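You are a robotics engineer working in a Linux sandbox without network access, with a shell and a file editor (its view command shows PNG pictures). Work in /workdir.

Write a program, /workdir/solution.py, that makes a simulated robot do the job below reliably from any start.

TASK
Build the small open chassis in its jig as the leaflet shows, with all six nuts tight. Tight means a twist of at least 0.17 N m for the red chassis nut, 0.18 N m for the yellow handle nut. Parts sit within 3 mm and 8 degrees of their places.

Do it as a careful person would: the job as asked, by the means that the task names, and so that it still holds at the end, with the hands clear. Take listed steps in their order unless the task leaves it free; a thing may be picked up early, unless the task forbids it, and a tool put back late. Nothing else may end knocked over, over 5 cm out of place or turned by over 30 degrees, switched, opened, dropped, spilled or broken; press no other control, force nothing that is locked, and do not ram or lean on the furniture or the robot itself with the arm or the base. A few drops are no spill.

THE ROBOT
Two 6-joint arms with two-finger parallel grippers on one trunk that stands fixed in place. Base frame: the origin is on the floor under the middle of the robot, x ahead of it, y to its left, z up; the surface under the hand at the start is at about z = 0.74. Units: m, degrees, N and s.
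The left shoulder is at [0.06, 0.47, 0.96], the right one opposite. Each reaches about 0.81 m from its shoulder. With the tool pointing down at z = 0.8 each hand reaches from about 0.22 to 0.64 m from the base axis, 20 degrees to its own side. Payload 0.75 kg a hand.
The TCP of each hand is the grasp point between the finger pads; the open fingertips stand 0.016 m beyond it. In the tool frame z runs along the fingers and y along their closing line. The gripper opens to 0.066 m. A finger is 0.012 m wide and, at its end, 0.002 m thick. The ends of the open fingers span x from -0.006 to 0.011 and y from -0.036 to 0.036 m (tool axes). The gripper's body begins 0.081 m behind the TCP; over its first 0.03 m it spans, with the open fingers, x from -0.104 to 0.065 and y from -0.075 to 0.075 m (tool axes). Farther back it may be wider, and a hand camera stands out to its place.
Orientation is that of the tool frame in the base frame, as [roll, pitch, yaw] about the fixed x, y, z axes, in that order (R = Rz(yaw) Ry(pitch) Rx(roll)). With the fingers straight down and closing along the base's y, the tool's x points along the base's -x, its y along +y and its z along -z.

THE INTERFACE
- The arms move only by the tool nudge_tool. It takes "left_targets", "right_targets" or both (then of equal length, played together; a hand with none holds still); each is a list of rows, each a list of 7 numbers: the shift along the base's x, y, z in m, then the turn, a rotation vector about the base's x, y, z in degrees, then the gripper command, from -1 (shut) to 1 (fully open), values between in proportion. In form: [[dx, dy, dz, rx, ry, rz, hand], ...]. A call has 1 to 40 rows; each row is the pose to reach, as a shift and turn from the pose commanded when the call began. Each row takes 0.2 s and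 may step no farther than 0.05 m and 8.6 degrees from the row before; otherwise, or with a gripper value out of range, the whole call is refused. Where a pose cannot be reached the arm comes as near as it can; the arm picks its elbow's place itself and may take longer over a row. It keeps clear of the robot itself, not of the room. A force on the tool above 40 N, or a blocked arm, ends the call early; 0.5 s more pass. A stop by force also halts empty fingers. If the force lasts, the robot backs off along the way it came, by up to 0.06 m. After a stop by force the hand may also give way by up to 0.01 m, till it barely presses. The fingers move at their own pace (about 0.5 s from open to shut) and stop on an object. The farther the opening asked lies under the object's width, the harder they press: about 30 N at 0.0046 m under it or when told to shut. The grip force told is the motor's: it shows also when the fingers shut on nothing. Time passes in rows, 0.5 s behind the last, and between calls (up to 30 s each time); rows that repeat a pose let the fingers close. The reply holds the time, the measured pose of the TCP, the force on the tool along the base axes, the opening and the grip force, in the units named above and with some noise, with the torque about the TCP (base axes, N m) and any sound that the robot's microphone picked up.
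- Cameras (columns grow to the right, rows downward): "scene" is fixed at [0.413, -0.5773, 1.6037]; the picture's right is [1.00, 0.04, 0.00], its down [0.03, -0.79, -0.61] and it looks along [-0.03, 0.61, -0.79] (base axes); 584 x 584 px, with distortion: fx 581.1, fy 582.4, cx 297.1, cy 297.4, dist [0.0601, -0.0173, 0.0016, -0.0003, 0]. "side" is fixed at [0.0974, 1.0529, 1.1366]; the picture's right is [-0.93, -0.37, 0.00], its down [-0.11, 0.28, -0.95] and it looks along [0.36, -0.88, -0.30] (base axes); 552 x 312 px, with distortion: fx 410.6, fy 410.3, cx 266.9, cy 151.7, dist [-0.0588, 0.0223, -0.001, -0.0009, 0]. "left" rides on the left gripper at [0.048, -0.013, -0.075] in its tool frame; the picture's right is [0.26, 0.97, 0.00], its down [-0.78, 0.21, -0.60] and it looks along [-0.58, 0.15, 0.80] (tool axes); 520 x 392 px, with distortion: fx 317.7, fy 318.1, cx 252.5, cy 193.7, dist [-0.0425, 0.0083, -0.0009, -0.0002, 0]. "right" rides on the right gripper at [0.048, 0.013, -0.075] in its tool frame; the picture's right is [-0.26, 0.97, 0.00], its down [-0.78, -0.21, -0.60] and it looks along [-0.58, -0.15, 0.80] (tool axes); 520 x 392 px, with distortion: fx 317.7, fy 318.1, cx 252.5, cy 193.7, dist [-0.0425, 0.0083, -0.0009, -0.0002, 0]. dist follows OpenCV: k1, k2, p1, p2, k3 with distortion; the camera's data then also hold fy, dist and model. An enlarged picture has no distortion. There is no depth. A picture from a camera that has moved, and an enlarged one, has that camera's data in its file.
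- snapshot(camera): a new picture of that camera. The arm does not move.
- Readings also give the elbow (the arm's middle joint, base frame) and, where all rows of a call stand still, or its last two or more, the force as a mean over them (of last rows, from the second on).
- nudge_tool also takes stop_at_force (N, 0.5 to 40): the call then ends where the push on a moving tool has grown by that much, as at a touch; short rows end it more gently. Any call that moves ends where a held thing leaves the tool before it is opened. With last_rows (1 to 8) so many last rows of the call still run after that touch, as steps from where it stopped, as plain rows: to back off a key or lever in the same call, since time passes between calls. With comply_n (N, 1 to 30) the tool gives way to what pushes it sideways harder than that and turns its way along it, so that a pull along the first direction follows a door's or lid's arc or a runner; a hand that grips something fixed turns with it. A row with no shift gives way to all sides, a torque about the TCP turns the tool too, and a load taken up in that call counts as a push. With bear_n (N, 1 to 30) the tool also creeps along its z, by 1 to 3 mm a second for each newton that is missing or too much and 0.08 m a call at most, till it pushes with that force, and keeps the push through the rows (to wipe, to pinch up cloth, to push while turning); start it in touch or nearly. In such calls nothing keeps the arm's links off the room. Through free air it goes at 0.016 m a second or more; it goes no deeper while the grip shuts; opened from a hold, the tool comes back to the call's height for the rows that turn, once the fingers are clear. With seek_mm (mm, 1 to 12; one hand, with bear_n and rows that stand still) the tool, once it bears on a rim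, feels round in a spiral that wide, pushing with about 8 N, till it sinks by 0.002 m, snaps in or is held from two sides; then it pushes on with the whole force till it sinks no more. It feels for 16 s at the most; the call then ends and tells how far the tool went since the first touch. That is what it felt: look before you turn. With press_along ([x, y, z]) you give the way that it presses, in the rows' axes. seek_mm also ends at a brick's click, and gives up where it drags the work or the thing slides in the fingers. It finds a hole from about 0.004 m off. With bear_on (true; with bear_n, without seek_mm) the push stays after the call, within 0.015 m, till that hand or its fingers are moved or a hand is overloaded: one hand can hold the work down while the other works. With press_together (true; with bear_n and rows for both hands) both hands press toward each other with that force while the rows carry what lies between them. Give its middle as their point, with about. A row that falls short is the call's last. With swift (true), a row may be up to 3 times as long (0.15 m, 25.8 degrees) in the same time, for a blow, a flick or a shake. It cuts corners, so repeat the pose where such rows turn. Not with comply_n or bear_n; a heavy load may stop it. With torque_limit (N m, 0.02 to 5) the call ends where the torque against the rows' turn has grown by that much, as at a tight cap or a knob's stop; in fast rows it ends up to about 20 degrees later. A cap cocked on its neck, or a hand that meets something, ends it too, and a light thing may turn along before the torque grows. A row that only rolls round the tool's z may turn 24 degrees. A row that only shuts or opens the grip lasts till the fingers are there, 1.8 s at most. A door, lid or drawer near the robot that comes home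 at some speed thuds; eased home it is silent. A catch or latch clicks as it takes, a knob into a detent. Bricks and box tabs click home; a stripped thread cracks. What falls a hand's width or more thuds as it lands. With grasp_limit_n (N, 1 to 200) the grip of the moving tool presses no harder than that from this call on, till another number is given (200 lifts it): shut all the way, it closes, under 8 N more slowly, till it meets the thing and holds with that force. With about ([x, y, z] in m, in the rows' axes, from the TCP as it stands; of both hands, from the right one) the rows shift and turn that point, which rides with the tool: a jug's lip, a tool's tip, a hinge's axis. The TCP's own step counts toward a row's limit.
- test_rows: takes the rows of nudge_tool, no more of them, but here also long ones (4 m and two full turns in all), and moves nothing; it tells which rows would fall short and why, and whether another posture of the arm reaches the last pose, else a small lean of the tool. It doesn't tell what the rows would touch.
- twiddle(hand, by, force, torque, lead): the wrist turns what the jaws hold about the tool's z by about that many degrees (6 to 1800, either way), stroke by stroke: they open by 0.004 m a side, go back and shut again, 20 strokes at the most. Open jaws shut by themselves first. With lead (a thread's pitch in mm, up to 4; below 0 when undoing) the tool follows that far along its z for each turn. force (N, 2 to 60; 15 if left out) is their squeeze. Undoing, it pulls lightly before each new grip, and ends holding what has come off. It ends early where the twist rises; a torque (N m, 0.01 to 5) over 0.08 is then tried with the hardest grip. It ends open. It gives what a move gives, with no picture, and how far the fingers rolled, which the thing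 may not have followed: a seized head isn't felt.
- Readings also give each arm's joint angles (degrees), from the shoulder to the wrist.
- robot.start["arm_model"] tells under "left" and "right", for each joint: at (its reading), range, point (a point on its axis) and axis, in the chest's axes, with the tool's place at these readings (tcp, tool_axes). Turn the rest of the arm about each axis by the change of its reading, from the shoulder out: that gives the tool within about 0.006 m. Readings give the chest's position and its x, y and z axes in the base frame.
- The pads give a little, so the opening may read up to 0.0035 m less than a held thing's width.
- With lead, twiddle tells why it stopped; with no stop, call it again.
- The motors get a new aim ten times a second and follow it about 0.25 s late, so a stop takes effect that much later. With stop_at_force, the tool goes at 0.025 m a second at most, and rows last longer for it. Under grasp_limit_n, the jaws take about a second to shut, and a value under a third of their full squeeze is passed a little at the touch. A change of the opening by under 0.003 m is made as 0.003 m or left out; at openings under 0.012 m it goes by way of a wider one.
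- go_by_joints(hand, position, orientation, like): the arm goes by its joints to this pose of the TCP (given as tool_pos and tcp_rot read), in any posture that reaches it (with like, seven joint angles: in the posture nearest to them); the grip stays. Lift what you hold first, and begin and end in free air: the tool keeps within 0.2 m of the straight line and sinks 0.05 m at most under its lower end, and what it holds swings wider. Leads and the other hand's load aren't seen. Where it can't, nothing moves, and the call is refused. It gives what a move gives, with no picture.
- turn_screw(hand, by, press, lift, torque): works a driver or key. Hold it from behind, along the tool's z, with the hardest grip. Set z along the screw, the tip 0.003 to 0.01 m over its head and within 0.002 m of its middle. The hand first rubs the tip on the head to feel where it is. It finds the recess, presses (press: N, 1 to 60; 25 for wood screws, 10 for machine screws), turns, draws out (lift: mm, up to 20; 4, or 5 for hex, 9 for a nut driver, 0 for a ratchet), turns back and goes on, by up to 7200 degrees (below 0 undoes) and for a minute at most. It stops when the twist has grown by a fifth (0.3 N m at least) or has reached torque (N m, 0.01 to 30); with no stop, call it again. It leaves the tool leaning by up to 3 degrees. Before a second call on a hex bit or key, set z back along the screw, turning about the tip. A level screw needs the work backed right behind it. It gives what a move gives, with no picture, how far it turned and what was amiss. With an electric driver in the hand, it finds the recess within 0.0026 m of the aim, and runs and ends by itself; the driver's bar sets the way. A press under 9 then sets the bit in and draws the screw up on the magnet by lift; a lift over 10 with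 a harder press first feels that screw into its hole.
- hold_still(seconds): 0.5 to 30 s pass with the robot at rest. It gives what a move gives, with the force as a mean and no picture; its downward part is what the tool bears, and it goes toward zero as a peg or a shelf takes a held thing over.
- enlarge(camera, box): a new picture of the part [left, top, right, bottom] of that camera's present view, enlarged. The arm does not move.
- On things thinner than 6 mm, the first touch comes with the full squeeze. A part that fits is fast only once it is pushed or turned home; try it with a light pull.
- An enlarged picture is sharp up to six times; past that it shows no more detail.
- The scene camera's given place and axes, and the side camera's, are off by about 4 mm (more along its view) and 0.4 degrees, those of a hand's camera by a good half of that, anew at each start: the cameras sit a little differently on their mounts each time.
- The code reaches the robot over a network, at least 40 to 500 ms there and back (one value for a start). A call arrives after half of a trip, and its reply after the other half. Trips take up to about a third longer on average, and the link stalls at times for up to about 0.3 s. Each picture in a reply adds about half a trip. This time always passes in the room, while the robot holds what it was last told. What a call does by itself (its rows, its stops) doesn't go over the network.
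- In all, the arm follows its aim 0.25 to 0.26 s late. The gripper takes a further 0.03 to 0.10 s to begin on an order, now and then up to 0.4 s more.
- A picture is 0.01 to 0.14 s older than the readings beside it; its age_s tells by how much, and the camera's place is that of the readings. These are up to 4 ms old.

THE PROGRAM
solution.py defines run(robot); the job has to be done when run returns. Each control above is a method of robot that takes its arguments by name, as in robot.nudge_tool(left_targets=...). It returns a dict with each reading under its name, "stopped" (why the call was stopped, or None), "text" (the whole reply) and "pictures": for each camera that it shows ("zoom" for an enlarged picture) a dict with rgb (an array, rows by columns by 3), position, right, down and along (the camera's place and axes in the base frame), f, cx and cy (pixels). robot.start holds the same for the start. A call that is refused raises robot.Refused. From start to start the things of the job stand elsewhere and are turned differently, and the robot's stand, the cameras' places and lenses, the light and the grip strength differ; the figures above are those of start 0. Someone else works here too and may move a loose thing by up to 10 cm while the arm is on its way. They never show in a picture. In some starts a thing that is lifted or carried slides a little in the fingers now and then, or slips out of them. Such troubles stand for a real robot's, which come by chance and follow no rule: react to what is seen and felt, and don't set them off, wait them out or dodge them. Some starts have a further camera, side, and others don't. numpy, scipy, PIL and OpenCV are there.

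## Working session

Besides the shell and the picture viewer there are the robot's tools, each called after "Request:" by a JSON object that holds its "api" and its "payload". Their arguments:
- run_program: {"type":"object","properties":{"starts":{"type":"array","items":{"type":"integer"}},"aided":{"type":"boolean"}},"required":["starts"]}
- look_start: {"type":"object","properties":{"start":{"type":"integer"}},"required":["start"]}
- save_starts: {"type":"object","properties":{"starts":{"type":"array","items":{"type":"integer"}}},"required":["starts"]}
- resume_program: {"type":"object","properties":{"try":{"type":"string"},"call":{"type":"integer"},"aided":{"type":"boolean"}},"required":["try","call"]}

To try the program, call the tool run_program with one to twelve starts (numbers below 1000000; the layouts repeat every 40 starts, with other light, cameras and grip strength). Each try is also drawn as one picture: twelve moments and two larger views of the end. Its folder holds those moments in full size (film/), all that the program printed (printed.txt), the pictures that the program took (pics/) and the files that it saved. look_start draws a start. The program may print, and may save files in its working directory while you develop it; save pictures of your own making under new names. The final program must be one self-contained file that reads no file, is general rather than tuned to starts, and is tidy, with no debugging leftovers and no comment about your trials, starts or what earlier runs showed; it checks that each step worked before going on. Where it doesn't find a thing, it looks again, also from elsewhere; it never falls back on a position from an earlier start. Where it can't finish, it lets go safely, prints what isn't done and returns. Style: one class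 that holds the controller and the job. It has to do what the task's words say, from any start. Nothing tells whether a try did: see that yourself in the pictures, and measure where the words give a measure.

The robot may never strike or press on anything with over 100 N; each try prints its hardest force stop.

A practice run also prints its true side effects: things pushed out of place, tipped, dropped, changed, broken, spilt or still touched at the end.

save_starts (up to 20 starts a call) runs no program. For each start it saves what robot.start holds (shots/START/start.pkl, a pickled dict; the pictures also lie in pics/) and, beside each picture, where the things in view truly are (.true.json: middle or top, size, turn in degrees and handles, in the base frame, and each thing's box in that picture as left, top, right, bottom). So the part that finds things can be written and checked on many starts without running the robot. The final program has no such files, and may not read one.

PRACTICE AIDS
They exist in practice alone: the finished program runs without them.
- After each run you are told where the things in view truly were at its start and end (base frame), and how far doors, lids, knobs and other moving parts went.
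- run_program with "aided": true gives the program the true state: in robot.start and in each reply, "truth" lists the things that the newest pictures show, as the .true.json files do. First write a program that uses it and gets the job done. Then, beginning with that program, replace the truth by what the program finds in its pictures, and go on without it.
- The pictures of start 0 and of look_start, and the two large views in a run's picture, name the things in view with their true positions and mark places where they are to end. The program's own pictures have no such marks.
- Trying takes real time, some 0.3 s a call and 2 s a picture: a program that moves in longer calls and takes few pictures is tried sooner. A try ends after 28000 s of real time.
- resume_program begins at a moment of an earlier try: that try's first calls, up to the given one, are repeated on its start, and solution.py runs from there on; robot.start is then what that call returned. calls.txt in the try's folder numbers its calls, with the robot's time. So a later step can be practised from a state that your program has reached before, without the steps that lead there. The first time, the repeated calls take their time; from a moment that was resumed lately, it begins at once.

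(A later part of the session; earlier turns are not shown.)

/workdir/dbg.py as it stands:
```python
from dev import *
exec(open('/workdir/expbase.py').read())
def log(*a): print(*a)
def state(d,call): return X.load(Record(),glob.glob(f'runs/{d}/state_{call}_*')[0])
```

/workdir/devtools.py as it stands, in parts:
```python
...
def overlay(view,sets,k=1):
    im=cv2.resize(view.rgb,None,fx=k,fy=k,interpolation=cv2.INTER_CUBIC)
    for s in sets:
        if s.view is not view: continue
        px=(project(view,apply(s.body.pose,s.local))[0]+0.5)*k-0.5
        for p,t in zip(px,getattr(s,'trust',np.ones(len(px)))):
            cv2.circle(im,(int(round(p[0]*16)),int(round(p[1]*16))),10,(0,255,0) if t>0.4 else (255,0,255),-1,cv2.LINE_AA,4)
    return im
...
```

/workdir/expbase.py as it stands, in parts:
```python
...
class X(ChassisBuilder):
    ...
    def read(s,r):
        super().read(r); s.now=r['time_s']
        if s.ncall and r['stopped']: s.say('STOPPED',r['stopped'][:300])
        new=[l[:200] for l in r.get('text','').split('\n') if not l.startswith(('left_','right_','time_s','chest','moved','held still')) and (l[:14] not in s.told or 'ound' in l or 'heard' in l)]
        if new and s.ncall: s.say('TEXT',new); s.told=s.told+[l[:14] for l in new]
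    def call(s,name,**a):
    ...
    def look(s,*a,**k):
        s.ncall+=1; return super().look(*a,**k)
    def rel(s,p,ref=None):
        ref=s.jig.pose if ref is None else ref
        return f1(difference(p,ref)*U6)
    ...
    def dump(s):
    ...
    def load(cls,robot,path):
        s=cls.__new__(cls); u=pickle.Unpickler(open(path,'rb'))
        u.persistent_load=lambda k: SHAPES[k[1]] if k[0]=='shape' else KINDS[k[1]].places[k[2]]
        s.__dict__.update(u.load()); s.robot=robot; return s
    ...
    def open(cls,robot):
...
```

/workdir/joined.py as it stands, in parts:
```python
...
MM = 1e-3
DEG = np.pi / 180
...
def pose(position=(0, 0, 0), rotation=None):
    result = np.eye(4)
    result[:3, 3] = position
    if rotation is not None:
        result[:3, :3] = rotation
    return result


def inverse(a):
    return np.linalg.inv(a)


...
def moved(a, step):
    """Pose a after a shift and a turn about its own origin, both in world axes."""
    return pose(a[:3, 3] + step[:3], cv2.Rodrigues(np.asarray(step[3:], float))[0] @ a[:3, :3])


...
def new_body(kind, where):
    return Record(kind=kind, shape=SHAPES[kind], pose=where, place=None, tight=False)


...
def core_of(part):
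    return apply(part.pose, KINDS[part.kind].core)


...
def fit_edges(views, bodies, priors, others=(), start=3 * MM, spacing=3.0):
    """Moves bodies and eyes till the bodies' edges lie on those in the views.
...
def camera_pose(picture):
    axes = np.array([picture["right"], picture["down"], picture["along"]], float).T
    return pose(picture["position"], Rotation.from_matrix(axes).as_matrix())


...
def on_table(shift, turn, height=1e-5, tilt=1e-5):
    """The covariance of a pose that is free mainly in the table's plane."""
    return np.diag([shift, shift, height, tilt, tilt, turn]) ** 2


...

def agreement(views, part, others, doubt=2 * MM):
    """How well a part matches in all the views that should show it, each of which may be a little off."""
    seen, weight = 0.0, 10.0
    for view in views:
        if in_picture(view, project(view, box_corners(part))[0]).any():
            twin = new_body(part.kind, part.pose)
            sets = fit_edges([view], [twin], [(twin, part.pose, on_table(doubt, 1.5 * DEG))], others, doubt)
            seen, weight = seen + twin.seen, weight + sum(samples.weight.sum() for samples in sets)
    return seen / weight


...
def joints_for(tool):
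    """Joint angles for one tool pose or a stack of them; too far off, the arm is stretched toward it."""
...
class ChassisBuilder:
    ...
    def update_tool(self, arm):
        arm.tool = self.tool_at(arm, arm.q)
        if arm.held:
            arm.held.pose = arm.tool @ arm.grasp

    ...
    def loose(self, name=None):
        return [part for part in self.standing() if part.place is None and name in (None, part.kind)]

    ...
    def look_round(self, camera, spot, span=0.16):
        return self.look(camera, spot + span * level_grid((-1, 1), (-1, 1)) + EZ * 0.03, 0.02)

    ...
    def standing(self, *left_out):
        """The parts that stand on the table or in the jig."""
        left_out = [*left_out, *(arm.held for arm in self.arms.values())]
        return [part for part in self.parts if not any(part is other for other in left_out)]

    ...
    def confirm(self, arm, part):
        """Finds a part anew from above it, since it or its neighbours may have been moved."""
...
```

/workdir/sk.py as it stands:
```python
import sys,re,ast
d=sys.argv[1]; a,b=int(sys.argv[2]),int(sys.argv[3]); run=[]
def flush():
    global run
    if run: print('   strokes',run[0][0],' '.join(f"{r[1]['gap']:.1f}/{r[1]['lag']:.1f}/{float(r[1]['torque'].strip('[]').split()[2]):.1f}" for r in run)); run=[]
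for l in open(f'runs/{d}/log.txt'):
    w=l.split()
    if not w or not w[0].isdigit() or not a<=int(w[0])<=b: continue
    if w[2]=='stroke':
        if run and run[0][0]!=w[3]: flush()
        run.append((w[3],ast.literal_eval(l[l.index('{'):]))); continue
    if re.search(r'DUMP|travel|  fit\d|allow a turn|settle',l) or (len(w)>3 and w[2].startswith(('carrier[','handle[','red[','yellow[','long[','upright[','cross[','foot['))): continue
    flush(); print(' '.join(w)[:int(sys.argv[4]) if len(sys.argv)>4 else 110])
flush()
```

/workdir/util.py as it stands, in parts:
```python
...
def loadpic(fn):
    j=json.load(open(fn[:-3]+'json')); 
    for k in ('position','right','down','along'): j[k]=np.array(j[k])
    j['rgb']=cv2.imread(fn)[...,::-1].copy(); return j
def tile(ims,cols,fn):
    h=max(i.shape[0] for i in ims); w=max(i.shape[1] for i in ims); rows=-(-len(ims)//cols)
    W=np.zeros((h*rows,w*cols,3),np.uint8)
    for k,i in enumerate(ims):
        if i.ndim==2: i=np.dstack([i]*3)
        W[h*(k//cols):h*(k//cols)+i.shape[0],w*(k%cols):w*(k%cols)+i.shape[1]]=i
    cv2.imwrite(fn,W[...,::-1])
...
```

View /tmp/v.png

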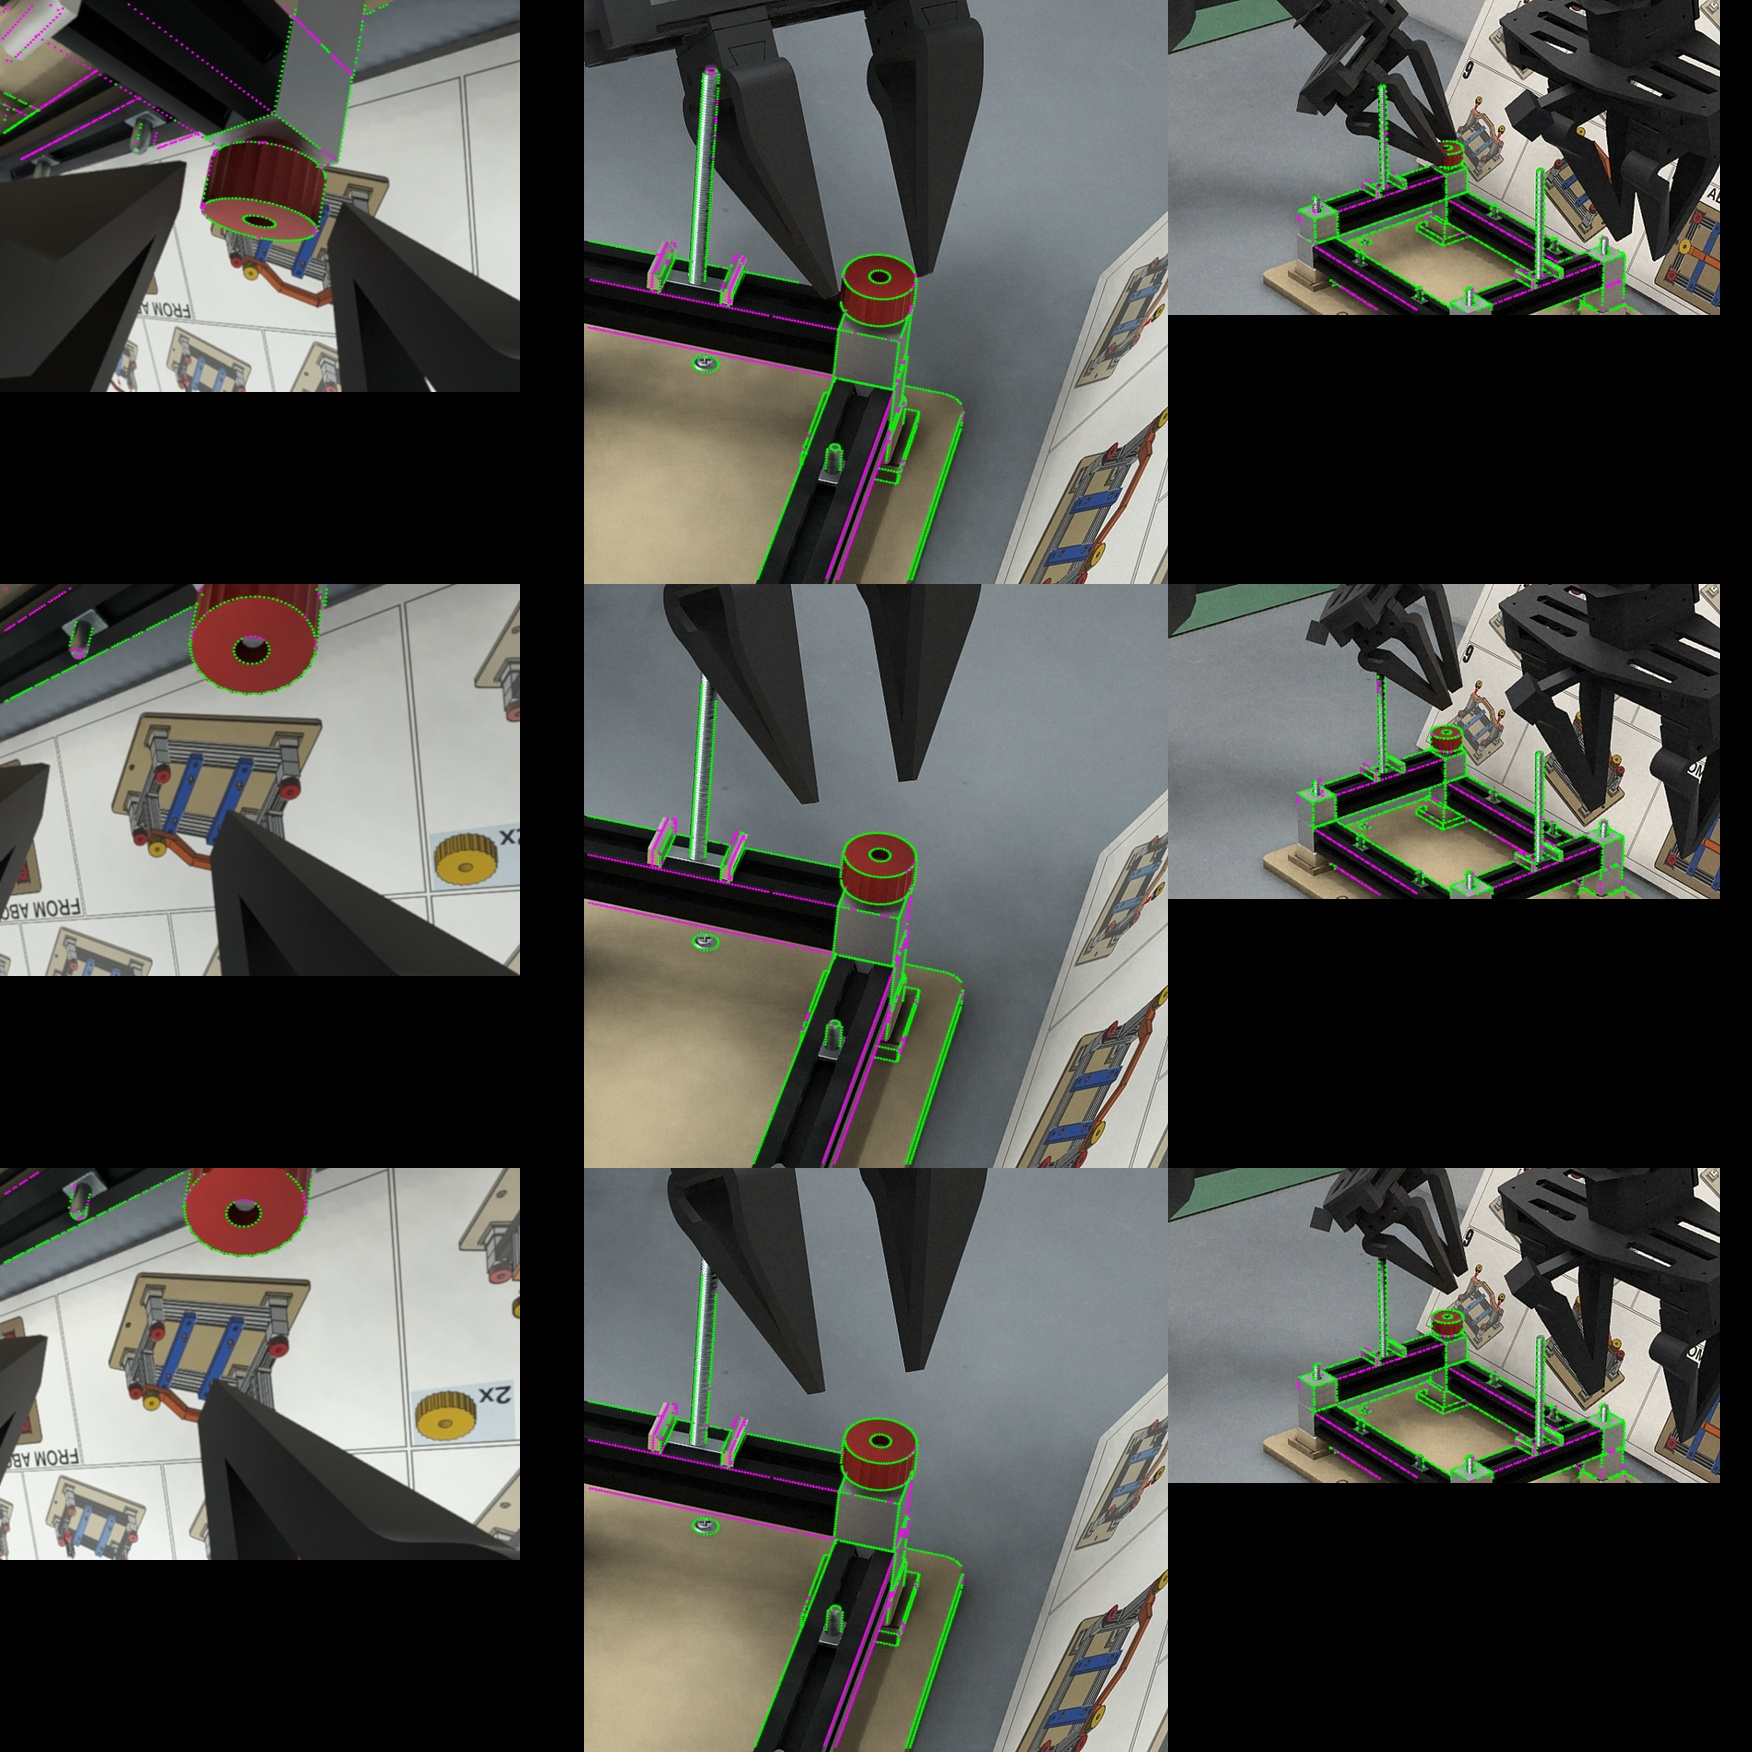

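View /tmp/v2.png

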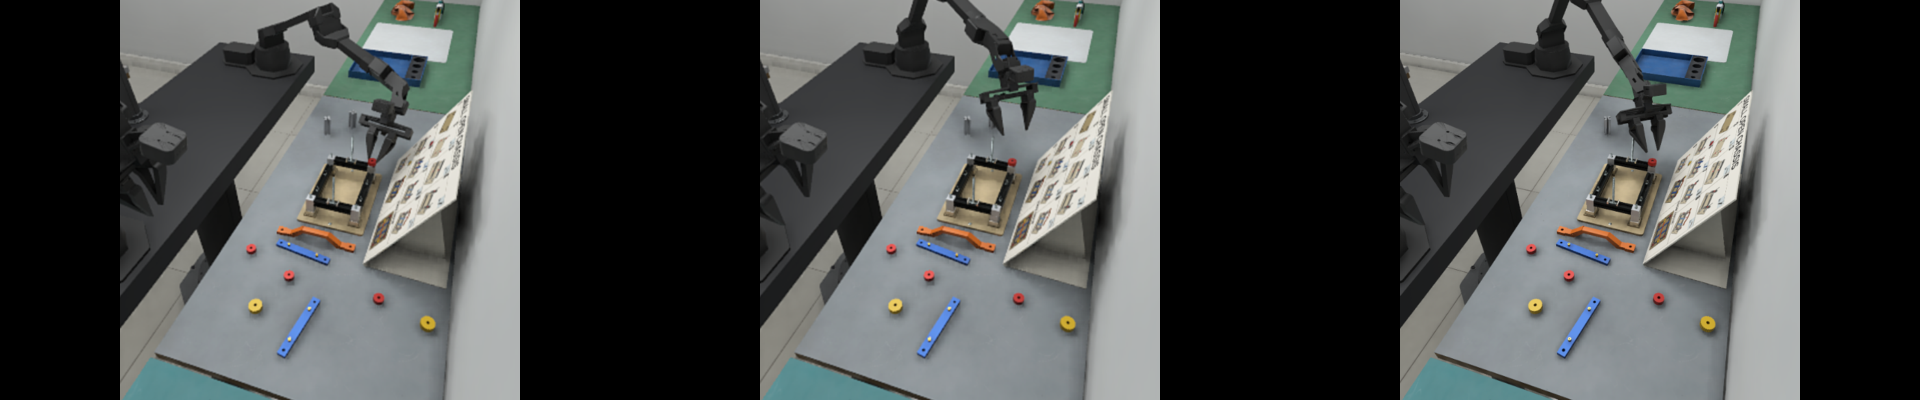

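```bash
cd /workdir && ls runs/024_start2 | grep -v "^fit\|^state"; python3 sk.py 024_start2 140 200 130; echo ......; python3 sk.py 024_start2 500 540 130; echo .....;  python3 sk.py 024_start2 640 960 130
```

```text
calls.txt
film
film.png
log.txt
pics
printed.txt
solution.py
141 250s measured foot [0.9 -0.7 7.7 -0.9 -0.1 -0.5] F [-5.2 4.0 -1.8] gap 23.0
145 252s measured foot [-0.3 0.4 2.8 -0.5 0.4 -0.5] F [-8.9 7.7 3.0] gap 23.0
149 254s measured foot [-1.0 1.3 9.9 -0.3 0.6 -0.4] F [1.8 -2.0 -7.5] gap 23.0
153 255s measured foot [1.2 -0.8 9.3 -0.8 0.1 -0.5] F [-15.3 11.9 1.5] gap 23.0
160 261s measured foot [-0.7 0.3 2.9 -0.8 0.5 -0.8] F [-6.0 4.5 4.1] gap 23.0
164 263s measured foot [-1.2 1.2 11.4 -0.8 0.0 -0.7] F [9.5 -7.7 -5.7] gap 23.0
164 263s SETBACK RuntimeError('the foot does not enter its place') < next_step:2066 next_step:1927 deliver:2047 deliver:1736 inser
171 271s measured foot [1.2 -0.4 18.7 -0.3 -1.3 0.3] F [2.5 -1.1 3.2] gap 23.0
177 278s measured foot [1.1 -0.5 7.6 -0.1 -1.2 0.2] F [10.9 -10.6 -6.5] gap 23.0
187 287s measured foot [-0.4 0.6 3.7 -0.5 -1.2 -0.0] F [1.4 -2.3 3.1] gap 23.0
191 288s measured foot [-0.9 1.6 11.9 -0.4 -1.3 -0.0] F [8.4 -6.2 -6.7] gap 23.0
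198 293s measured foot [1.0 -0.9 7.9 -0.1 -1.4 0.6] F [9.8 -9.0 -1.9] gap 23.0
......
501 638s measured long [-2.3 3.1 48.6 1.0 0.8 0.0] F [-11.8 14.3 0.0] gap 19.4
505 642s measured long [-1.1 1.1 -0.1 -0.0 0.3 0.1] F [-0.5 0.6 3.8] gap 19.4
510 646s measured long [-0.9 0.7 -0.1 0.0 0.2 -0.0] F [3.2 -3.0 -6.3] gap 26.4
510 646s DELIVERED long [-61.4 1.5 22.6 0.0 -0.0 90.1] True
511 648s PLAN cross left cost 0.5 w 20.0 tip [-20.0 0.0 6.9] lean 10 from [16.9 300.1 -0.0 0.0 -0.0 175.2] to [0.1 90.0 42.6 0.0 0
515 656s SETBACK RuntimeError('the cross rail is not where it was') < next_step:2066 next_step:1935 pick:2045 pick:1710 confirm:16
520 664s SURVEY [490.5 296.8 750.0] missing {} 2s
521 667s PLAN cross left cost 5.5 w 5.0 tip [0.0 0.0 40.4] lean 5 from [46.7 376.4 -0.0 0.0 -0.0 164.4] to [0.1 90.0 42.6 0.0 0.0 
524 675s SETBACK RuntimeError('the cross rail is not where it was') < next_step:2066 next_step:1935 pick:2045 pick:1710 confirm:16
529 684s SURVEY [520.3 373.1 750.0] missing {} 2s
530 687s PLAN cross left cost 0.9 w 20.0 tip [-40.0 0.0 6.0] lean 0 from [16.2 300.0 0.0 0.0 -0.0 176.3] to [0.1 90.0 42.6 0.0 0.0
539 702s picked gap 19.4 sq 19.8 tips in part [39.8 -0.1 6.2]
.....
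640 828s measured cross [0.9 1.2 0.2 0.9 0.0 -0.1] F [2.5 2.7 -8.0] gap 26.4
640 828s DELIVERED cross [0.6 -88.5 42.5 -0.0 -0.0 -0.2] True
641 830s PLAN red right cost 0.4 w 24.0 tip [0.0 0.0 7.3] lean 15 from [49.1 -341.5 -0.0 -0.0 -0.0 28.8] to [59.9 -90.0 62.5 0.0 0
652 847s picked gap 21.6 sq 20.0 tips in part [0.1 0.1 6.6]
657 854s measured red [-1.6 0.0 24.1 -0.0 0.0 0.1] F [1.3 1.0 4.1] gap 21.6
665 860s measured red [1.0 0.8 19.0 0.2 -0.3 -0.2] F [0.0 0.0 -0.4] gap 21.6
670 863s measured red [-0.7 -0.0 8.7 0.2 0.1 -0.0] F [2.8 3.1 2.9] gap 21.6
674 865s measured red [0.5 0.1 6.2 -0.1 -0.2 -0.1] F [-16.2 -11.1 3.1] gap 21.6
679 869s measured red [0.4 -0.2 6.3 0.1 -0.2 1.0] F [10.8 8.2 -4.2] gap 29.6
679 869s DELIVERED red [60.1 -89.9 68.8 -0.0 -0.0 76.0] True
680 871s STROKES right lean 20 -243 66
685 877s measured red [0.1 0.0 6.2 0.2 -0.2 1.4] F [-1.2 -0.4 2.3] gap 32.6
689 880s measured red [0.1 -0.1 6.2 -0.1 -0.0 1.3] F [-5.0 -3.0 5.1] gap 32.6
   strokes 12 21.8/0.4/0.6 23.4/0.5/0.0 21.8/0.2/0.5 23.4/0.8/0.4 21.8/0.3/0.5 23.4/0.7/0.5
702 933s STOPPED stopped in row 7 (right hand): the held thing left the tool; the commanded pose is now the measured one
702 933s TEXT ['stopped in row 7 (right hand): the held thing left the tool; the commanded pose is now the measured one']
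702 933s SETBACK RuntimeError('stopped in row 7 (right hand): the held thing left the tool; the commanded pose is now the measured
711 943s SURVEY [533.6 -93.3 802.5] missing {} 2s
712 946s STROKES right lean 15 -243 66
717 954s measured red [-0.0 -0.0 5.4 0.2 -0.1 2.0] F [-9.5 -5.1 0.6] gap 32.0
721 956s measured red [-0.0 0.0 5.4 0.4 0.0 2.5] F [-18.4 -11.5 16.0] gap 32.0
   strokes 12 0.2/0.1/0.3 22.2/0.4/0.5 0.0/0.1/0.5 0.0/0.3/0.3 0.0/0.3/0.2 0.0/0.2/-0.2 0.2/0.5/0.3 0.0/0.4/0.2 0.8/0.5/0.4 0.0/0.8/0.2
744 1049s measured red [0.2 -0.2 5.4 0.5 -0.1 1.5] F [-12.3 -9.2 14.0] gap 32.0
   strokes 12 0.0/0.2/-0.3 0.2/0.6/-0.2 0.0/0.7/0.6 0.6/0.6/0.5 0.0/0.4/0.0 0.0/0.2/0.2 0.0/0.7/0.6 0.0/0.5/0.5 0.0/0.6/0.4 0.0/0.7/0.5
767 1141s measured red [0.7 -0.6 6.2 -0.2 -0.2 2.3] F [-3.3 -2.2 6.2] gap 32.0
   strokes 12 0.2/0.5/0.1 0.0/0.6/0.7 0.3/0.3/0.5 0.0/0.9/-0.1 21.8/0.6/0.6 0.3/0.4/0.3 0.0/0.3/0.6 0.0/0.2/-0.5 0.0/0.6/1.0 0.0/0.1/0.8
790 1232s measured red [0.0 0.1 6.1 0.4 -0.0 2.5] F [-16.6 -10.6 14.3] gap 32.0
   strokes 12 0.2/0.5/-0.5 0.6/0.0/-0.2 0.0/0.2/0.2 0.0/0.4/0.4 0.0/0.2/-0.1 0.2/0.3/0.3 0.6/0.8/0.2 0.0/0.6/0.6 0.0/0.5/0.3 0.0/0.3/0.3
813 1325s measured red [-0.2 0.1 6.3 0.1 -0.2 2.3] F [-22.6 -15.4 10.1] gap 32.0
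   strokes 12 0.5/0.3/1.0 0.0/0.7/0.3 1.0/0.5/0.0 0.0/0.5/0.4 0.0/0.4/-0.2 0.5/0.7/0.1 0.0/0.2/0.3 0.2/0.1/0.2 0.0/0.3/0.4 0.0/0.6/0.2
836 1415s measured red [-0.3 -0.0 6.3 0.2 -0.1 2.0] F [-18.0 -10.9 13.6] gap 32.0
   strokes 12 0.0/0.4/0.1 0.0/0.2/0.4 0.3/0.0/0.0 0.0/0.7/-0.2 0.0/0.5/0.6 0.0/0.8/0.3 0.0/0.4/0.2 0.0/0.7/0.5 0.2/-0.1/0.6 0.0/0.1/0.6
859 1506s measured red [-0.1 0.2 6.3 0.4 -0.0 1.5] F [-20.4 -13.0 13.4] gap 32.0
   strokes 12 0.0/0.4/-0.7 0.3/0.4/0.6 0.0/0.2/0.1 0.0/0.6/0.3 0.2/0.3/0.8 0.2/0.3/0.4 0.0/0.3/0.0 0.3/0.3/0.5 0.0/0.5/0.2 0.0/0.8/0.3
882 1597s measured red [0.2 -0.4 6.3 0.0 -0.1 1.4] F [-15.1 -9.0 11.3] gap 32.0
   strokes 12 21.8/0.5/0.2 0.0/0.5/0.4
887 1618s STOPPED stopped in row 5 (right hand): the force on the tool passed its limit at 47 N (the readings are from after the s
887 1618s TEXT ['stops so far: 1, the hardest at 47 N']
887 1618s SETBACK RuntimeError('stopped in row 5 (right hand): the force on the tool passed its limit at 47 N (the readings are fr
896 1628s SURVEY [533.6 -93.3 802.5] missing {} 1s
897 1631s STROKES right lean 15 -243 66
902 1638s measured red [-0.2 0.2 6.2 0.2 -0.2 1.6] F [-9.7 -7.0 5.1] gap 31.7
906 1641s measured red [-0.3 0.0 6.3 -0.0 -0.2 1.8] F [-7.4 -5.8 7.4] gap 31.7
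   strokes 12 0.0/0.4/0.1 0.0/0.4/-0.4 0.0/0.2/0.2 0.8/0.1/0.2 0.0/0.3/0.0 0.2/0.6/0.6 0.0/0.3/0.2 0.0/0.3/0.3 0.0/0.6/0.2 0.0/0.5/0.6
929 1731s measured red [0.1 -0.0 6.3 0.2 -0.2 1.5] F [-23.5 -15.3 12.6] gap 32.0
   strokes 12 0.0/0.2/-0.5 0.2/0.1/0.6 0.0/0.1/0.6 0.6/0.7/0.4 0.0/0.3/0.2 0.0/0.3/-0.1
942 1788s STOPPED stopped in row 6 (right hand): the force on the tool passed its limit at 47 N (the readings are from after the s
942 1788s SETBACK RuntimeError('stopped in row 6 (right hand): the force on the tool passed its limit at 47 N (the readings are fr
951 1799s SURVEY [533.6 -93.3 802.5] missing {} 2s
952 1801s STROKES right lean 15 -243 63
957 1809s measured red [-0.0 0.1 6.3 0.2 -0.2 1.2] F [-8.9 -5.1 1.1] gap 32.3
```

```bash
cd /workdir && awk '$1>=680 && $1<=744' runs/024_start2/log.txt | grep -v "carrier\[" | cut -c1-200
```

```text
 680   871s DUMP
 680   871s STROKES right lean 20 -243 66
 682   877s   travel right [31.5 65.8 20.5 21.4 90.1 -81.9] [-0.1 -0.5 0.9 0.1 -0.5 -0.6] 0.1s
 685   877s     fit92 red m=0.71 n=332 d [-0.0 -0.1 -0.0 0.2 -0.2 0.4] sd [0.1 0.1 0.0 0.2 0.3 1.6] eyes [0.62, 0.61, 0.66] [-2.0 -2.4 -0.4 0.0 -0.3 0.1] 0.4s
 685   877s    measured red [0.1 0.0 6.2 0.2 -0.2 1.4] F [-1.2 -0.4 2.3] gap 32.6
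 689   880s     fit93 red m=0.72 n=263 d [0.0 -0.1 -0.0 -0.3 0.2 -0.1] sd [0.1 0.1 0.0 0.3 0.3 1.7] eyes [0.68, 0.63, 0.66] [0.0 -0.8 0.3 0.0 0.0 -0.1] 0.4s
 689   880s    measured red [0.1 -0.1 6.2 -0.1 -0.0 1.3] F [-5.0 -3.0 5.1] gap 32.6
 691   889s      stroke 12 {'gap': 21.8, 'lag': 0.37, 'lags': '[-0.2 0.1 -0.1 0.2 0.0 -0.1]', 'torque': '[-1.2 3.4 0.6]', 'force': '[7.2 5.4 -3.4]'}
 693   897s      stroke 12 {'gap': 23.4, 'lag': 0.47, 'lags': '[-0.2 0.3 -0.6 0.2 0.3 -0.2]', 'torque': '[2.6 -2.3 0.0]', 'force': '[10.0 7.0 -5.9]'}
 695   906s      stroke 12 {'gap': 21.8, 'lag': 0.16, 'lags': '[0.0 0.0 0.0 0.1 -0.3 0.1]', 'torque': '[-1.7 3.7 0.5]', 'force': '[15.6 11.3 -3.2]'}
 697   914s      stroke 12 {'gap': 23.4, 'lag': 0.78, 'lags': '[-0.1 -0.1 0.2 0.5 -0.3 -0.5]', 'torque': '[-1.5 2.6 0.4]', 'force': '[13.9 10.2 -3.8]'}
 699   922s      stroke 12 {'gap': 21.8, 'lag': 0.29, 'lags': '[-0.0 -0.4 -0.5 0.1 0.2 -0.0]', 'torque': '[-2.0 3.7 0.5]', 'force': '[11.8 8.7 2.1]'}
 701   930s      stroke 12 {'gap': 23.4, 'lag': 0.66, 'lags': '[-0.1 0.2 0.2 0.2 -0.3 -0.4]', 'torque': '[-1.1 3.1 0.5]', 'force': '[16.6 11.8 -5.6]'}
 702   933s STOPPED stopped in row 7 (right hand): the held thing left the tool; the commanded pose is now the measured one
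 702   933s TEXT ['stopped in row 7 (right hand): the held thing left the tool; the commanded pose is now the measured one']
 702   933s SETBACK RuntimeError('stopped in row 7 (right hand): the held thing left the tool; the commanded pose is now the measured one') < next_step:2066 next_step:1929 tighten:2053 tighten:1865 st
 703   934s DUMP
 708   943s   travel right [36.8 29.5 57.6 1.9 91.6 -19.3] [-0.1 -0.5 0.6 -0.1 0.1 -0.0] 0.1s
 711   943s SURVEY [533.6 -93.3 802.5] missing {} 2s
 712   946s DUMP
 712   946s STROKES right lean 15 -243 66
 714   954s   travel right [33.0 67.3 16.6 16.7 92.5 -80.1] [0.0 -0.1 0.4 0.1 0.0 -0.2] 0.2s
 717   954s     fit94 red m=0.72 n=337 d [-0.2 0.1 -0.9 0.3 -0.0 0.6] sd [0.1 0.1 0.0 0.2 0.3 1.6] eyes [0.62, 0.59, 0.65] [-2.0 -5.6 -0.7 0.1 -0.2 -0.2] 0.4s
 717   954s    measured red [-0.0 -0.0 5.4 0.2 -0.1 2.0] F [-9.5 -5.1 0.6] gap 32.0
 721   956s     fit95 red m=0.66 n=316 d [-0.0 0.1 0.0 0.2 0.1 0.6] sd [0.1 0.1 0.0 0.2 0.3 1.7] eyes [0.57, 0.58, 0.66] [-1.5 -0.5 -0.7 0.6 0.3 0.1] 0.4s
 721   956s    measured red [-0.0 0.0 5.4 0.4 0.0 2.5] F [-18.4 -11.5 16.0] gap 32.0
 723   966s      stroke 12 {'gap': 0.2, 'lag': 0.13, 'lags': '[-0.3 -0.3 -1.0 -0.1 0.0 0.2]', 'torque': '[2.4 -2.2 0.3]', 'force': '[4.2 2.0 -1.4]'}
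 725   976s      stroke 12 {'gap': 22.2, 'lag': 0.44, 'lags': '[0.1 0.2 -0.7 0.1 0.2 -0.2]', 'torque': '[-1.4 2.6 0.5]', 'force': '[16.5 12.5 -1.5]'}
 727   985s      stroke 12 {'gap': 0.0, 'lag': 0.05, 'lags': '[-0.6 -0.3 -0.6 -0.3 -0.2 0.2]', 'torque': '[0.1 1.3 0.5]', 'force': '[15.2 9.0 -0.7]'}
 729   994s      stroke 12 {'gap': 0.0, 'lag': 0.31, 'lags': '[-0.4 -0.1 -1.2 0.1 0.4 -0.0]', 'torque': '[-1.4 2.8 0.3]', 'force': '[16.4 11.9 1.0]'}
 731  1003s      stroke 12 {'gap': 0.0, 'lag': 0.26, 'lags': '[-0.4 -0.4 -0.6 0.0 -0.2 0.0]', 'torque': '[1.5 -1.5 0.2]', 'force': '[9.3 6.5 -0.7]'}
 733  1012s      stroke 12 {'gap': 0.0, 'lag': 0.21, 'lags': '[-0.1 -0.6 -0.4 -0.0 0.1 0.1]', 'torque': '[1.8 -1.8 -0.2]', 'force': '[-3.6 -2.6 -1.7]'}
 735  1022s      stroke 12 {'gap': 0.2, 'lag': 0.45, 'lags': '[-0.4 -0.2 -1.2 0.1 0.6 -0.2]', 'torque': '[-1.2 2.6 0.3]', 'force': '[8.6 5.4 0.2]'}
 737  1030s      stroke 12 {'gap': 0.0, 'lag': 0.44, 'lags': '[-0.3 -0.2 -1.1 -0.2 0.2 -0.2]', 'torque': '[-1.5 3.0 0.2]', 'force': '[18.1 12.0 0.7]'}
 739  1040s      stroke 12 {'gap': 0.8, 'lag': 0.52, 'lags': '[-0.3 -0.2 -1.1 -0.1 0.2 -0.2]', 'torque': '[-1.6 2.5 0.4]', 'force': '[17.8 11.3 1.1]'}
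 741  1049s      stroke 12 {'gap': 0.0, 'lag': 0.82, 'lags': '[-0.4 -0.3 -0.9 0.2 0.1 -0.5]', 'torque': '[0.5 -2.0 0.2]', 'force': '[10.3 6.3 -0.7]'}
 744  1049s     fit96 red m=0.67 n=317 d [0.3 -0.2 0.0 0.0 -0.1 -1.1] sd [0.1 0.1 0.0 0.2 0.3 1.7] eyes [0.6, 0.58, 0.67] [1.7 -2.1 1.0 0.1 -0.2 -0.2] 0.3s
 744  1049s    measured red [0.2 -0.2 5.4 0.5 -0.1 1.5] F [-12.3 -9.2 14.0] gap 32.0
```

```bash
cd /workdir && sed -n '511,530p' runs/024_start2/calls.txt | cut -c1-140; ls runs/024_start2/pics | sed -n '1,6p'; ls runs/024_start2/pics | wc -l; cat util.py | head -40; cat dev.py
```

```text
511 647.6 s hold_still
512 654.6 s nudge_tool
513 655.8 s nudge_tool
514 655.9 s enlarge
515 656.0 s enlarge
516 659.1 s hold_still
517 664.5 s nudge_tool
518 664.6 s enlarge
519 664.7 s enlarge
520 664.9 s enlarge
521 666.9 s hold_still
522 674.9 s nudge_tool
523 675.0 s enlarge
524 675.1 s enlarge
525 677.8 s hold_still
526 684.4 s nudge_tool
527 684.5 s enlarge
528 684.6 s enlarge
529 684.8 s enlarge
530 686.8 s hold_still
000_left.json
000_left.png
000_right.json
000_right.png
000_scene.json
000_scene.png
722
import numpy as np, cv2, json, pickle, glob
def proj(p,X):
    X=np.asarray(X,float)-np.asarray(p['position'])
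    z=X@np.asarray(p['along']); x=X@np.asarray(p['right'])/z; y=X@np.asarray(p['down'])/z
    if p.get('dist') is not None:
        k1,k2,p1,p2,k3=p['dist']; r=x*x+y*y; g=1+r*(k1+r*(k2+r*k3))
        x,y=x*g+2*p1*x*y+p2*(r+2*x*x), y*g+p1*(r+2*y*y)+2*p2*x*y
    return np.stack([p['f']*x+p['cx'],p.get('fy',p['f'])*y+p['cy']],-1)
def ortho(p,z=0.748,x0=0.15,x1=0.85,y0=-0.6,y1=0.7,res=0.002):
    xs=np.arange(x1,x0,-res); ys=np.arange(y1,y0,-res)
    X,Y=np.meshgrid(xs,ys,indexing='ij'); uv=proj(p,np.stack([X,Y,np.full_like(X,z)],-1)).astype(np.float32)
    return cv2.remap(p['rgb'],uv[...,0],uv[...,1],cv2.INTER_LINEAR)
def loadpic(fn):
    j=json.load(open(fn[:-3]+'json')); 
    for k in ('position','right','down','along'): j[k]=np.array(j[k])
    j['rgb']=cv2.imread(fn)[...,::-1].copy(); return j
def tile(ims,cols,fn):
    h=max(i.shape[0] for i in ims); w=max(i.shape[1] for i in ims); rows=-(-len(ims)//cols)
    W=np.zeros((h*rows,w*cols,3),np.uint8)
    for k,i in enumerate(ims):
        if i.ndim==2: i=np.dstack([i]*3)
        W[h*(k//cols):h*(k//cols)+i.shape[0],w*(k%cols):w*(k%cols)+i.shape[1]]=i
    cv2.imwrite(fn,W[...,::-1])
def plot(panels,fn,w=900,h=220,cols=2):
    ims=[]; C=[(200,0,0),(0,140,0),(0,0,220),(200,120,0),(160,0,160),(0,150,150),(0,0,0)]
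    for title,series in panels:
        im=np.full((h,w,3),255,np.uint8)
        series=[(np.arange(len(s)),np.asarray(s,float)) if not isinstance(s,tuple) else (np.asarray(s[0],float),np.asarray(s[1],float)) for s in series]
        x0=min(s[0].min() for s in series);x1=max(s[0].max() for s in series);y0=min(s[1].min() for s in series);y1=max(s[1].max() for s in series)+1e-9
        for k in range(5):
            y=h-10-k*(h-30)//4; cv2.line(im,(45,y),(w,y),(225,225,225)); cv2.putText(im,'%.3g'%(y0+k*(y1-y0)/4),(0,y),0,0.4,(0,0,0))
        for (x,y),c in zip(series,C*3):
            P=np.c_[50+(x-x0)/(x1-x0+1e-9)*(w-60),h-10-(y-y0)/(y1-y0)*(h-30)].astype(np.int32)
            cv2.polylines(im,[P],False,c,1,cv2.LINE_AA)
            for p in P: cv2.circle(im,tuple(int(v) for v in p),2,c,-1)
        cv2.putText(im,title+'  x %.3g..%.3g'%(x0,x1),(50,12),0,0.45,(0,0,0)); ims.append(im)
    tile(ims,cols,fn)
import pickle,glob,sys,time
sys.path.insert(0,'/workdir')
exec(compile(''.join(open(f).read() for f in sorted(glob.glob('/workdir/src/*.py'))),'/workdir/joined.py','exec'))
open('/workdir/joined.py','w').write(''.join(open(f).read() for f in sorted(glob.glob('/workdir/src/*.py'))))
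exec(open('/workdir/devtools.py').read())
```

```bash
cd /workdir && ls runs/024_start2/pics/*.png | sed 's/.*\///' | tr '\n' ' ' | cut -c1-900; echo; cat runs/024_start2/pics/$(ls runs/024_start2/pics | grep json | sed -n 200p); grep -c enlarge runs/024_start2/calls.txt; wc -l runs/024_start2/calls.txt; cat q1.py | head -30
```

```text
000_left.png 000_right.png 000_scene.png 000_side.png 002_zoom.png 004_zoom.png 011_zoom.png 012_zoom.png 013_zoom.png 014_zoom.png 015_zoom.png 016_zoom.png 020_zoom.png 023_zoom.png 026_zoom.png 028_zoom.png 031_zoom.png 038_zoom.png 041_zoom.png 044_zoom.png 046_zoom.png 049_zoom.png 053_zoom.png 054_zoom.png 055_zoom.png 056_zoom.png 057_zoom.png 058_zoom.png 061_zoom.png 062_zoom.png 068_zoom.png 069_zoom.png 072_zoom.png 073_zoom.png 076_zoom.png 085_zoom.png 086_zoom.png 087_zoom.png 093_zoom.png 094_zoom.png 095_zoom.png 1006_zoom.png 1007_zoom.png 1008_zoom.png 1013_zoom.png 1014_zoom.png 1015_zoom.png 1017_zoom.png 1018_zoom.png 1019_zoom.png 103_zoom.png 1043_zoom.png 1044_zoom.png 1045_zoom.png 104_zoom.png 105_zoom.png 1069_zoom.png 1070_zoom.png 1071_zoom.png 107_zoom.png 108_zoom.png 1094_zoom.png 1095_zoom.png 1096_zoom.png 109_zoom.png 111_zoom.png 112_zoom.png 113_zoom.

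{"position": [0.2106, 0.8544, 1.2101], "right": [-0.9775, -0.2107, 0.0], "down": [-0.0824, 0.3822, -0.9204], "along": [0.1939, -0.8997, -0.391], "f": 1380.9, "cx": 484.1, "cy": 118.6, "age_s": 0.039}357
1036 runs/024_start2/calls.txt
from dbg import *
for d,c in (('022_start2',187),('022_start2',185),('022_start12',210)):
    s=state(d,c); a=s.arms['left']; print(d,c,a.q/DEG,'tries',a.carry.tries,'base',difference(a.base,moved(a.shoulder,a.errors[6:12]))*U6)
    pl,goal=s.landing(a); print(pl is None,s.rel(goal)); T=raised(goal,.015)@inverse(a.grasp); q=s.joints_to(a,T); print(q/DEG,difference(s.tool_at(a,q),T)*U6)
    print(s.lowest(a,a.q),s.lowest(a,q)); 
    for qq in (a.q,q):
        h=hoist(qq,max(CRUISE-s.lowest(a,qq),0)); print(h[-1]/DEG,s.lowest(a,h[-1]),leeway(h[-1])/DEG)
    print(s.route(a,q) is None)
```

```bash
cd /workdir && cat >> dbg.py <<'E'

from util import loadpic
def picmap(d):
    calls=[int(l.split()[0]) for l in open(f'runs/{d}/calls.txt') if l.split()[3:4]==['enlarge']]
    pics=sorted(glob.glob(f'runs/{d}/pics/*_zoom.png'),key=lambda f:int(f.split('/')[-1].split('_')[0]))
    return dict(zip(calls[-len(pics):],pics))
class Replay:
    """gives stored replies by call number"""
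    class Refused(Exception): pass
    def __init__(s,d,x):
        s.pics=picmap(d); s.x=x; s.replies={}
        if os.path.exists(f'runs/{d}/replies.pkl'):
            f=open(f'runs/{d}/replies.pkl','rb')
            try:
                while True: k,r=pickle.load(f); s.replies[k]=r
            except EOFError: pass
    def enlarge(s,**k): return dict(pictures=dict(zoom=loadpic(s.pics[s.x.ncall])))
    def __getattr__(s,name):
        return lambda **k: s.replies[s.x.ncall]
def replay(d,call):
    s=state(d,call); s.robot=Replay(d,s); s.save=False; return s
def at_picture(s,arm,call):
    p=loadpic(s.robot.pics[call]); arm.q=joints_for(inverse(arm.shoulder)@camera_pose(p)@inverse(arm.given_mount)); s.update_tool(arm); s.ncall=call-1
E
python3 - <<'E'
import re
s=open('/workdir/expbase.py').read()
s=s.replace("""        super().read(r); s.now=r['time_s']
""","""        super().read(r); s.now=r['time_s']
        if s.save:
            with open('replies.pkl','ab') as f: pickle.dump((s.ncall,{k:v for k,v in r.items() if k not in('pictures','truth','arm_model')}),f)
""")
open('/workdir/expbase.py','w').write(s)
E
cat > q2.py <<'E'
from dbg import *
s=replay('024_start2',511); a=s.arms['left']; part=min(s.loose('cross'),key=lambda p:abs(p.pose[1,3]-0.297))
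print([ (p.kind,s.rel(p.pose)) for p in s.loose()])
s.arms['right'].q=s.arms['right'].parking; s.update_tool(s.arms['right'])
a.base=moved(a.shoulder,a.errors[6:12]); a.gap=0.066; at_picture(s,a,514)
views=[s.look('left'),s.look_round('scene',core_of(part),0.13)]
for v in views:
    g=new_body(part.kind,part.pose); sets=fit_edges([v],[g],[(g,part.pose,on_table(8*MM,8*DEG))],[s.leaflet]+s.standing(part),5*MM); print(g.match,s.rel(g.pose)); v.im=overlay(v,sets)
tile([v.im for v in views],2,'/tmp/v.png')
E
OMP_NUM_THREADS=1 python3 q2.py
```

```text
[('carrier', '[22.8 -220.4 -0.0 0.0 -0.0 173.5]'), ('carrier', '[56.7 -299.0 -0.0 -0.0 -0.0 -0.3]'), ('handle', '[-9.6 -154.0 -0.0 -0.0 -0.0 0.8]'), ('red', '[-78.4 -401.4 -0.0 -0.0 -0.0 43.4]'), ('yellow', '[214.9 -300.9 -0.0 -0.0 -0.0 -34.9]'), ('red', '[49.1 -341.5 -0.0 -0.0 -0.0 28.8]'), ('red', '[-50.8 -347.6 0.0 -0.0 -0.0 -44.1]'), ('cross', '[46.7 376.4 -0.0 0.0 -0.0 164.4]'), ('upright', '[-71.5 139.2 0.0 -0.0 -0.0 61.6]'), ('yellow', '[-137.6 -407.0 -0.0 -0.0 -0.0 42.7]'), ('red', '[-126.3 -284.1 -0.0 -0.0 -0.0 -43.3]'), ('cross', '[16.9 300.1 -0.0 0.0 -0.0 175.2]'), ('upright', '[216.7 242.7 -0.0 0.0 -0.0 118.7]')]
0.6294368091408336 [17.3 301.5 -0.0 0.0 -0.0 176.4]
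0.6358387353891126 [16.1 300.1 -0.0 0.0 -0.0 176.3]
```

View /tmp/v.png

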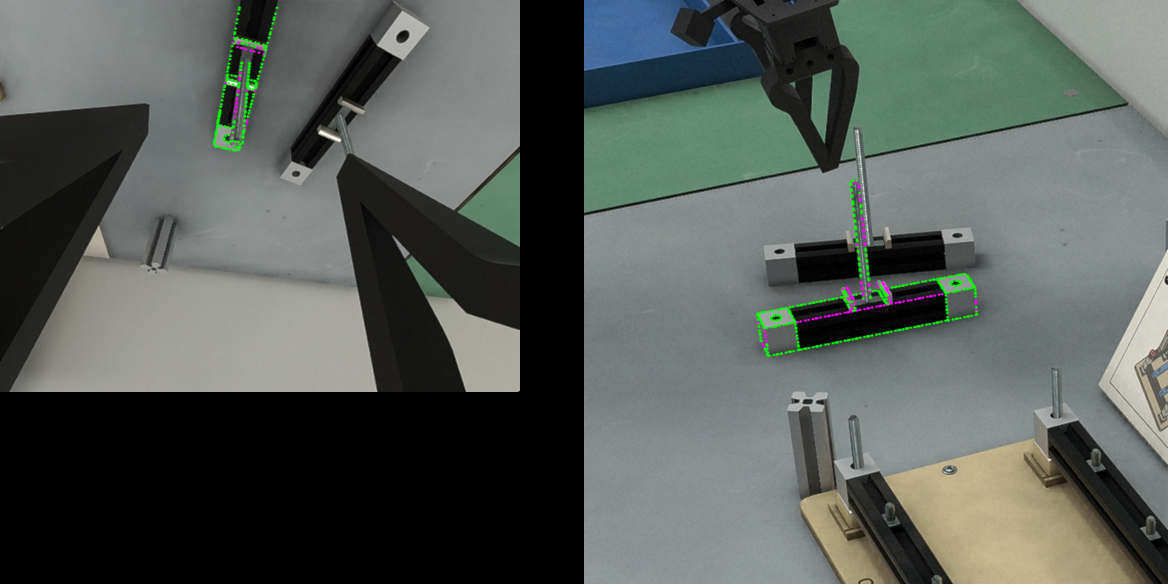

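```bash
cd /workdir && cat > q2.py <<'E'
from dbg import *
s=replay('024_start2',511); a=s.arms['left']; part=min(s.loose('cross'),key=lambda p:abs(p.pose[1,3]-0.297))
s.arms['right'].q=s.arms['right'].parking; s.update_tool(s.arms['right'])
a.base=moved(a.shoulder,a.errors[6:12]); a.gap=0.066; at_picture(s,a,514)
ag=agreement
def agreement(views,part,*a):
    r=ag(views,part,*a); print('   agreement',len(views),part.kind,s.rel(part.pose),'%.2f'%r); return r
import dev; dev.agreement=agreement
try: s.confirm(a,part)
except RuntimeError as e: print(e)
print([ (p.kind,s.rel(p.pose)) for p in s.loose('cross')])
E
OMP_NUM_THREADS=1 python3 q2.py
```

```text
   agreement 1 cross [46.7 376.4 -0.0 0.0 -0.0 164.4] 0.67
   agreement 1 cross [46.7 376.4 -0.0 0.0 -0.0 164.4] 0.68
   agreement 1 upright [-71.5 139.2 0.0 -0.0 -0.0 61.6] 0.68
   agreement 1 cross [16.9 300.1 -0.0 0.0 -0.0 175.2] 0.61
   agreement 1 cross [16.9 300.1 -0.0 0.0 -0.0 175.2] 0.63
   agreement 1 upright [216.7 242.7 -0.0 0.0 -0.0 118.7] 0.58
   agreement 1 long [58.8 0.8 22.5 0.0 -0.0 89.9] 0.61
   agreement 2 cross [43.1 371.4 0.0 0.0 -0.0 165.2] 0.67
   agreement 2 cross [16.1 300.1 0.0 0.0 -0.0 176.3] 0.63
the cross rail is not where it was
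[('cross', '[46.7 376.4 -0.0 0.0 -0.0 164.4]'), ('cross', '[43.1 371.4 0.0 0.0 -0.0 165.2]')]
```

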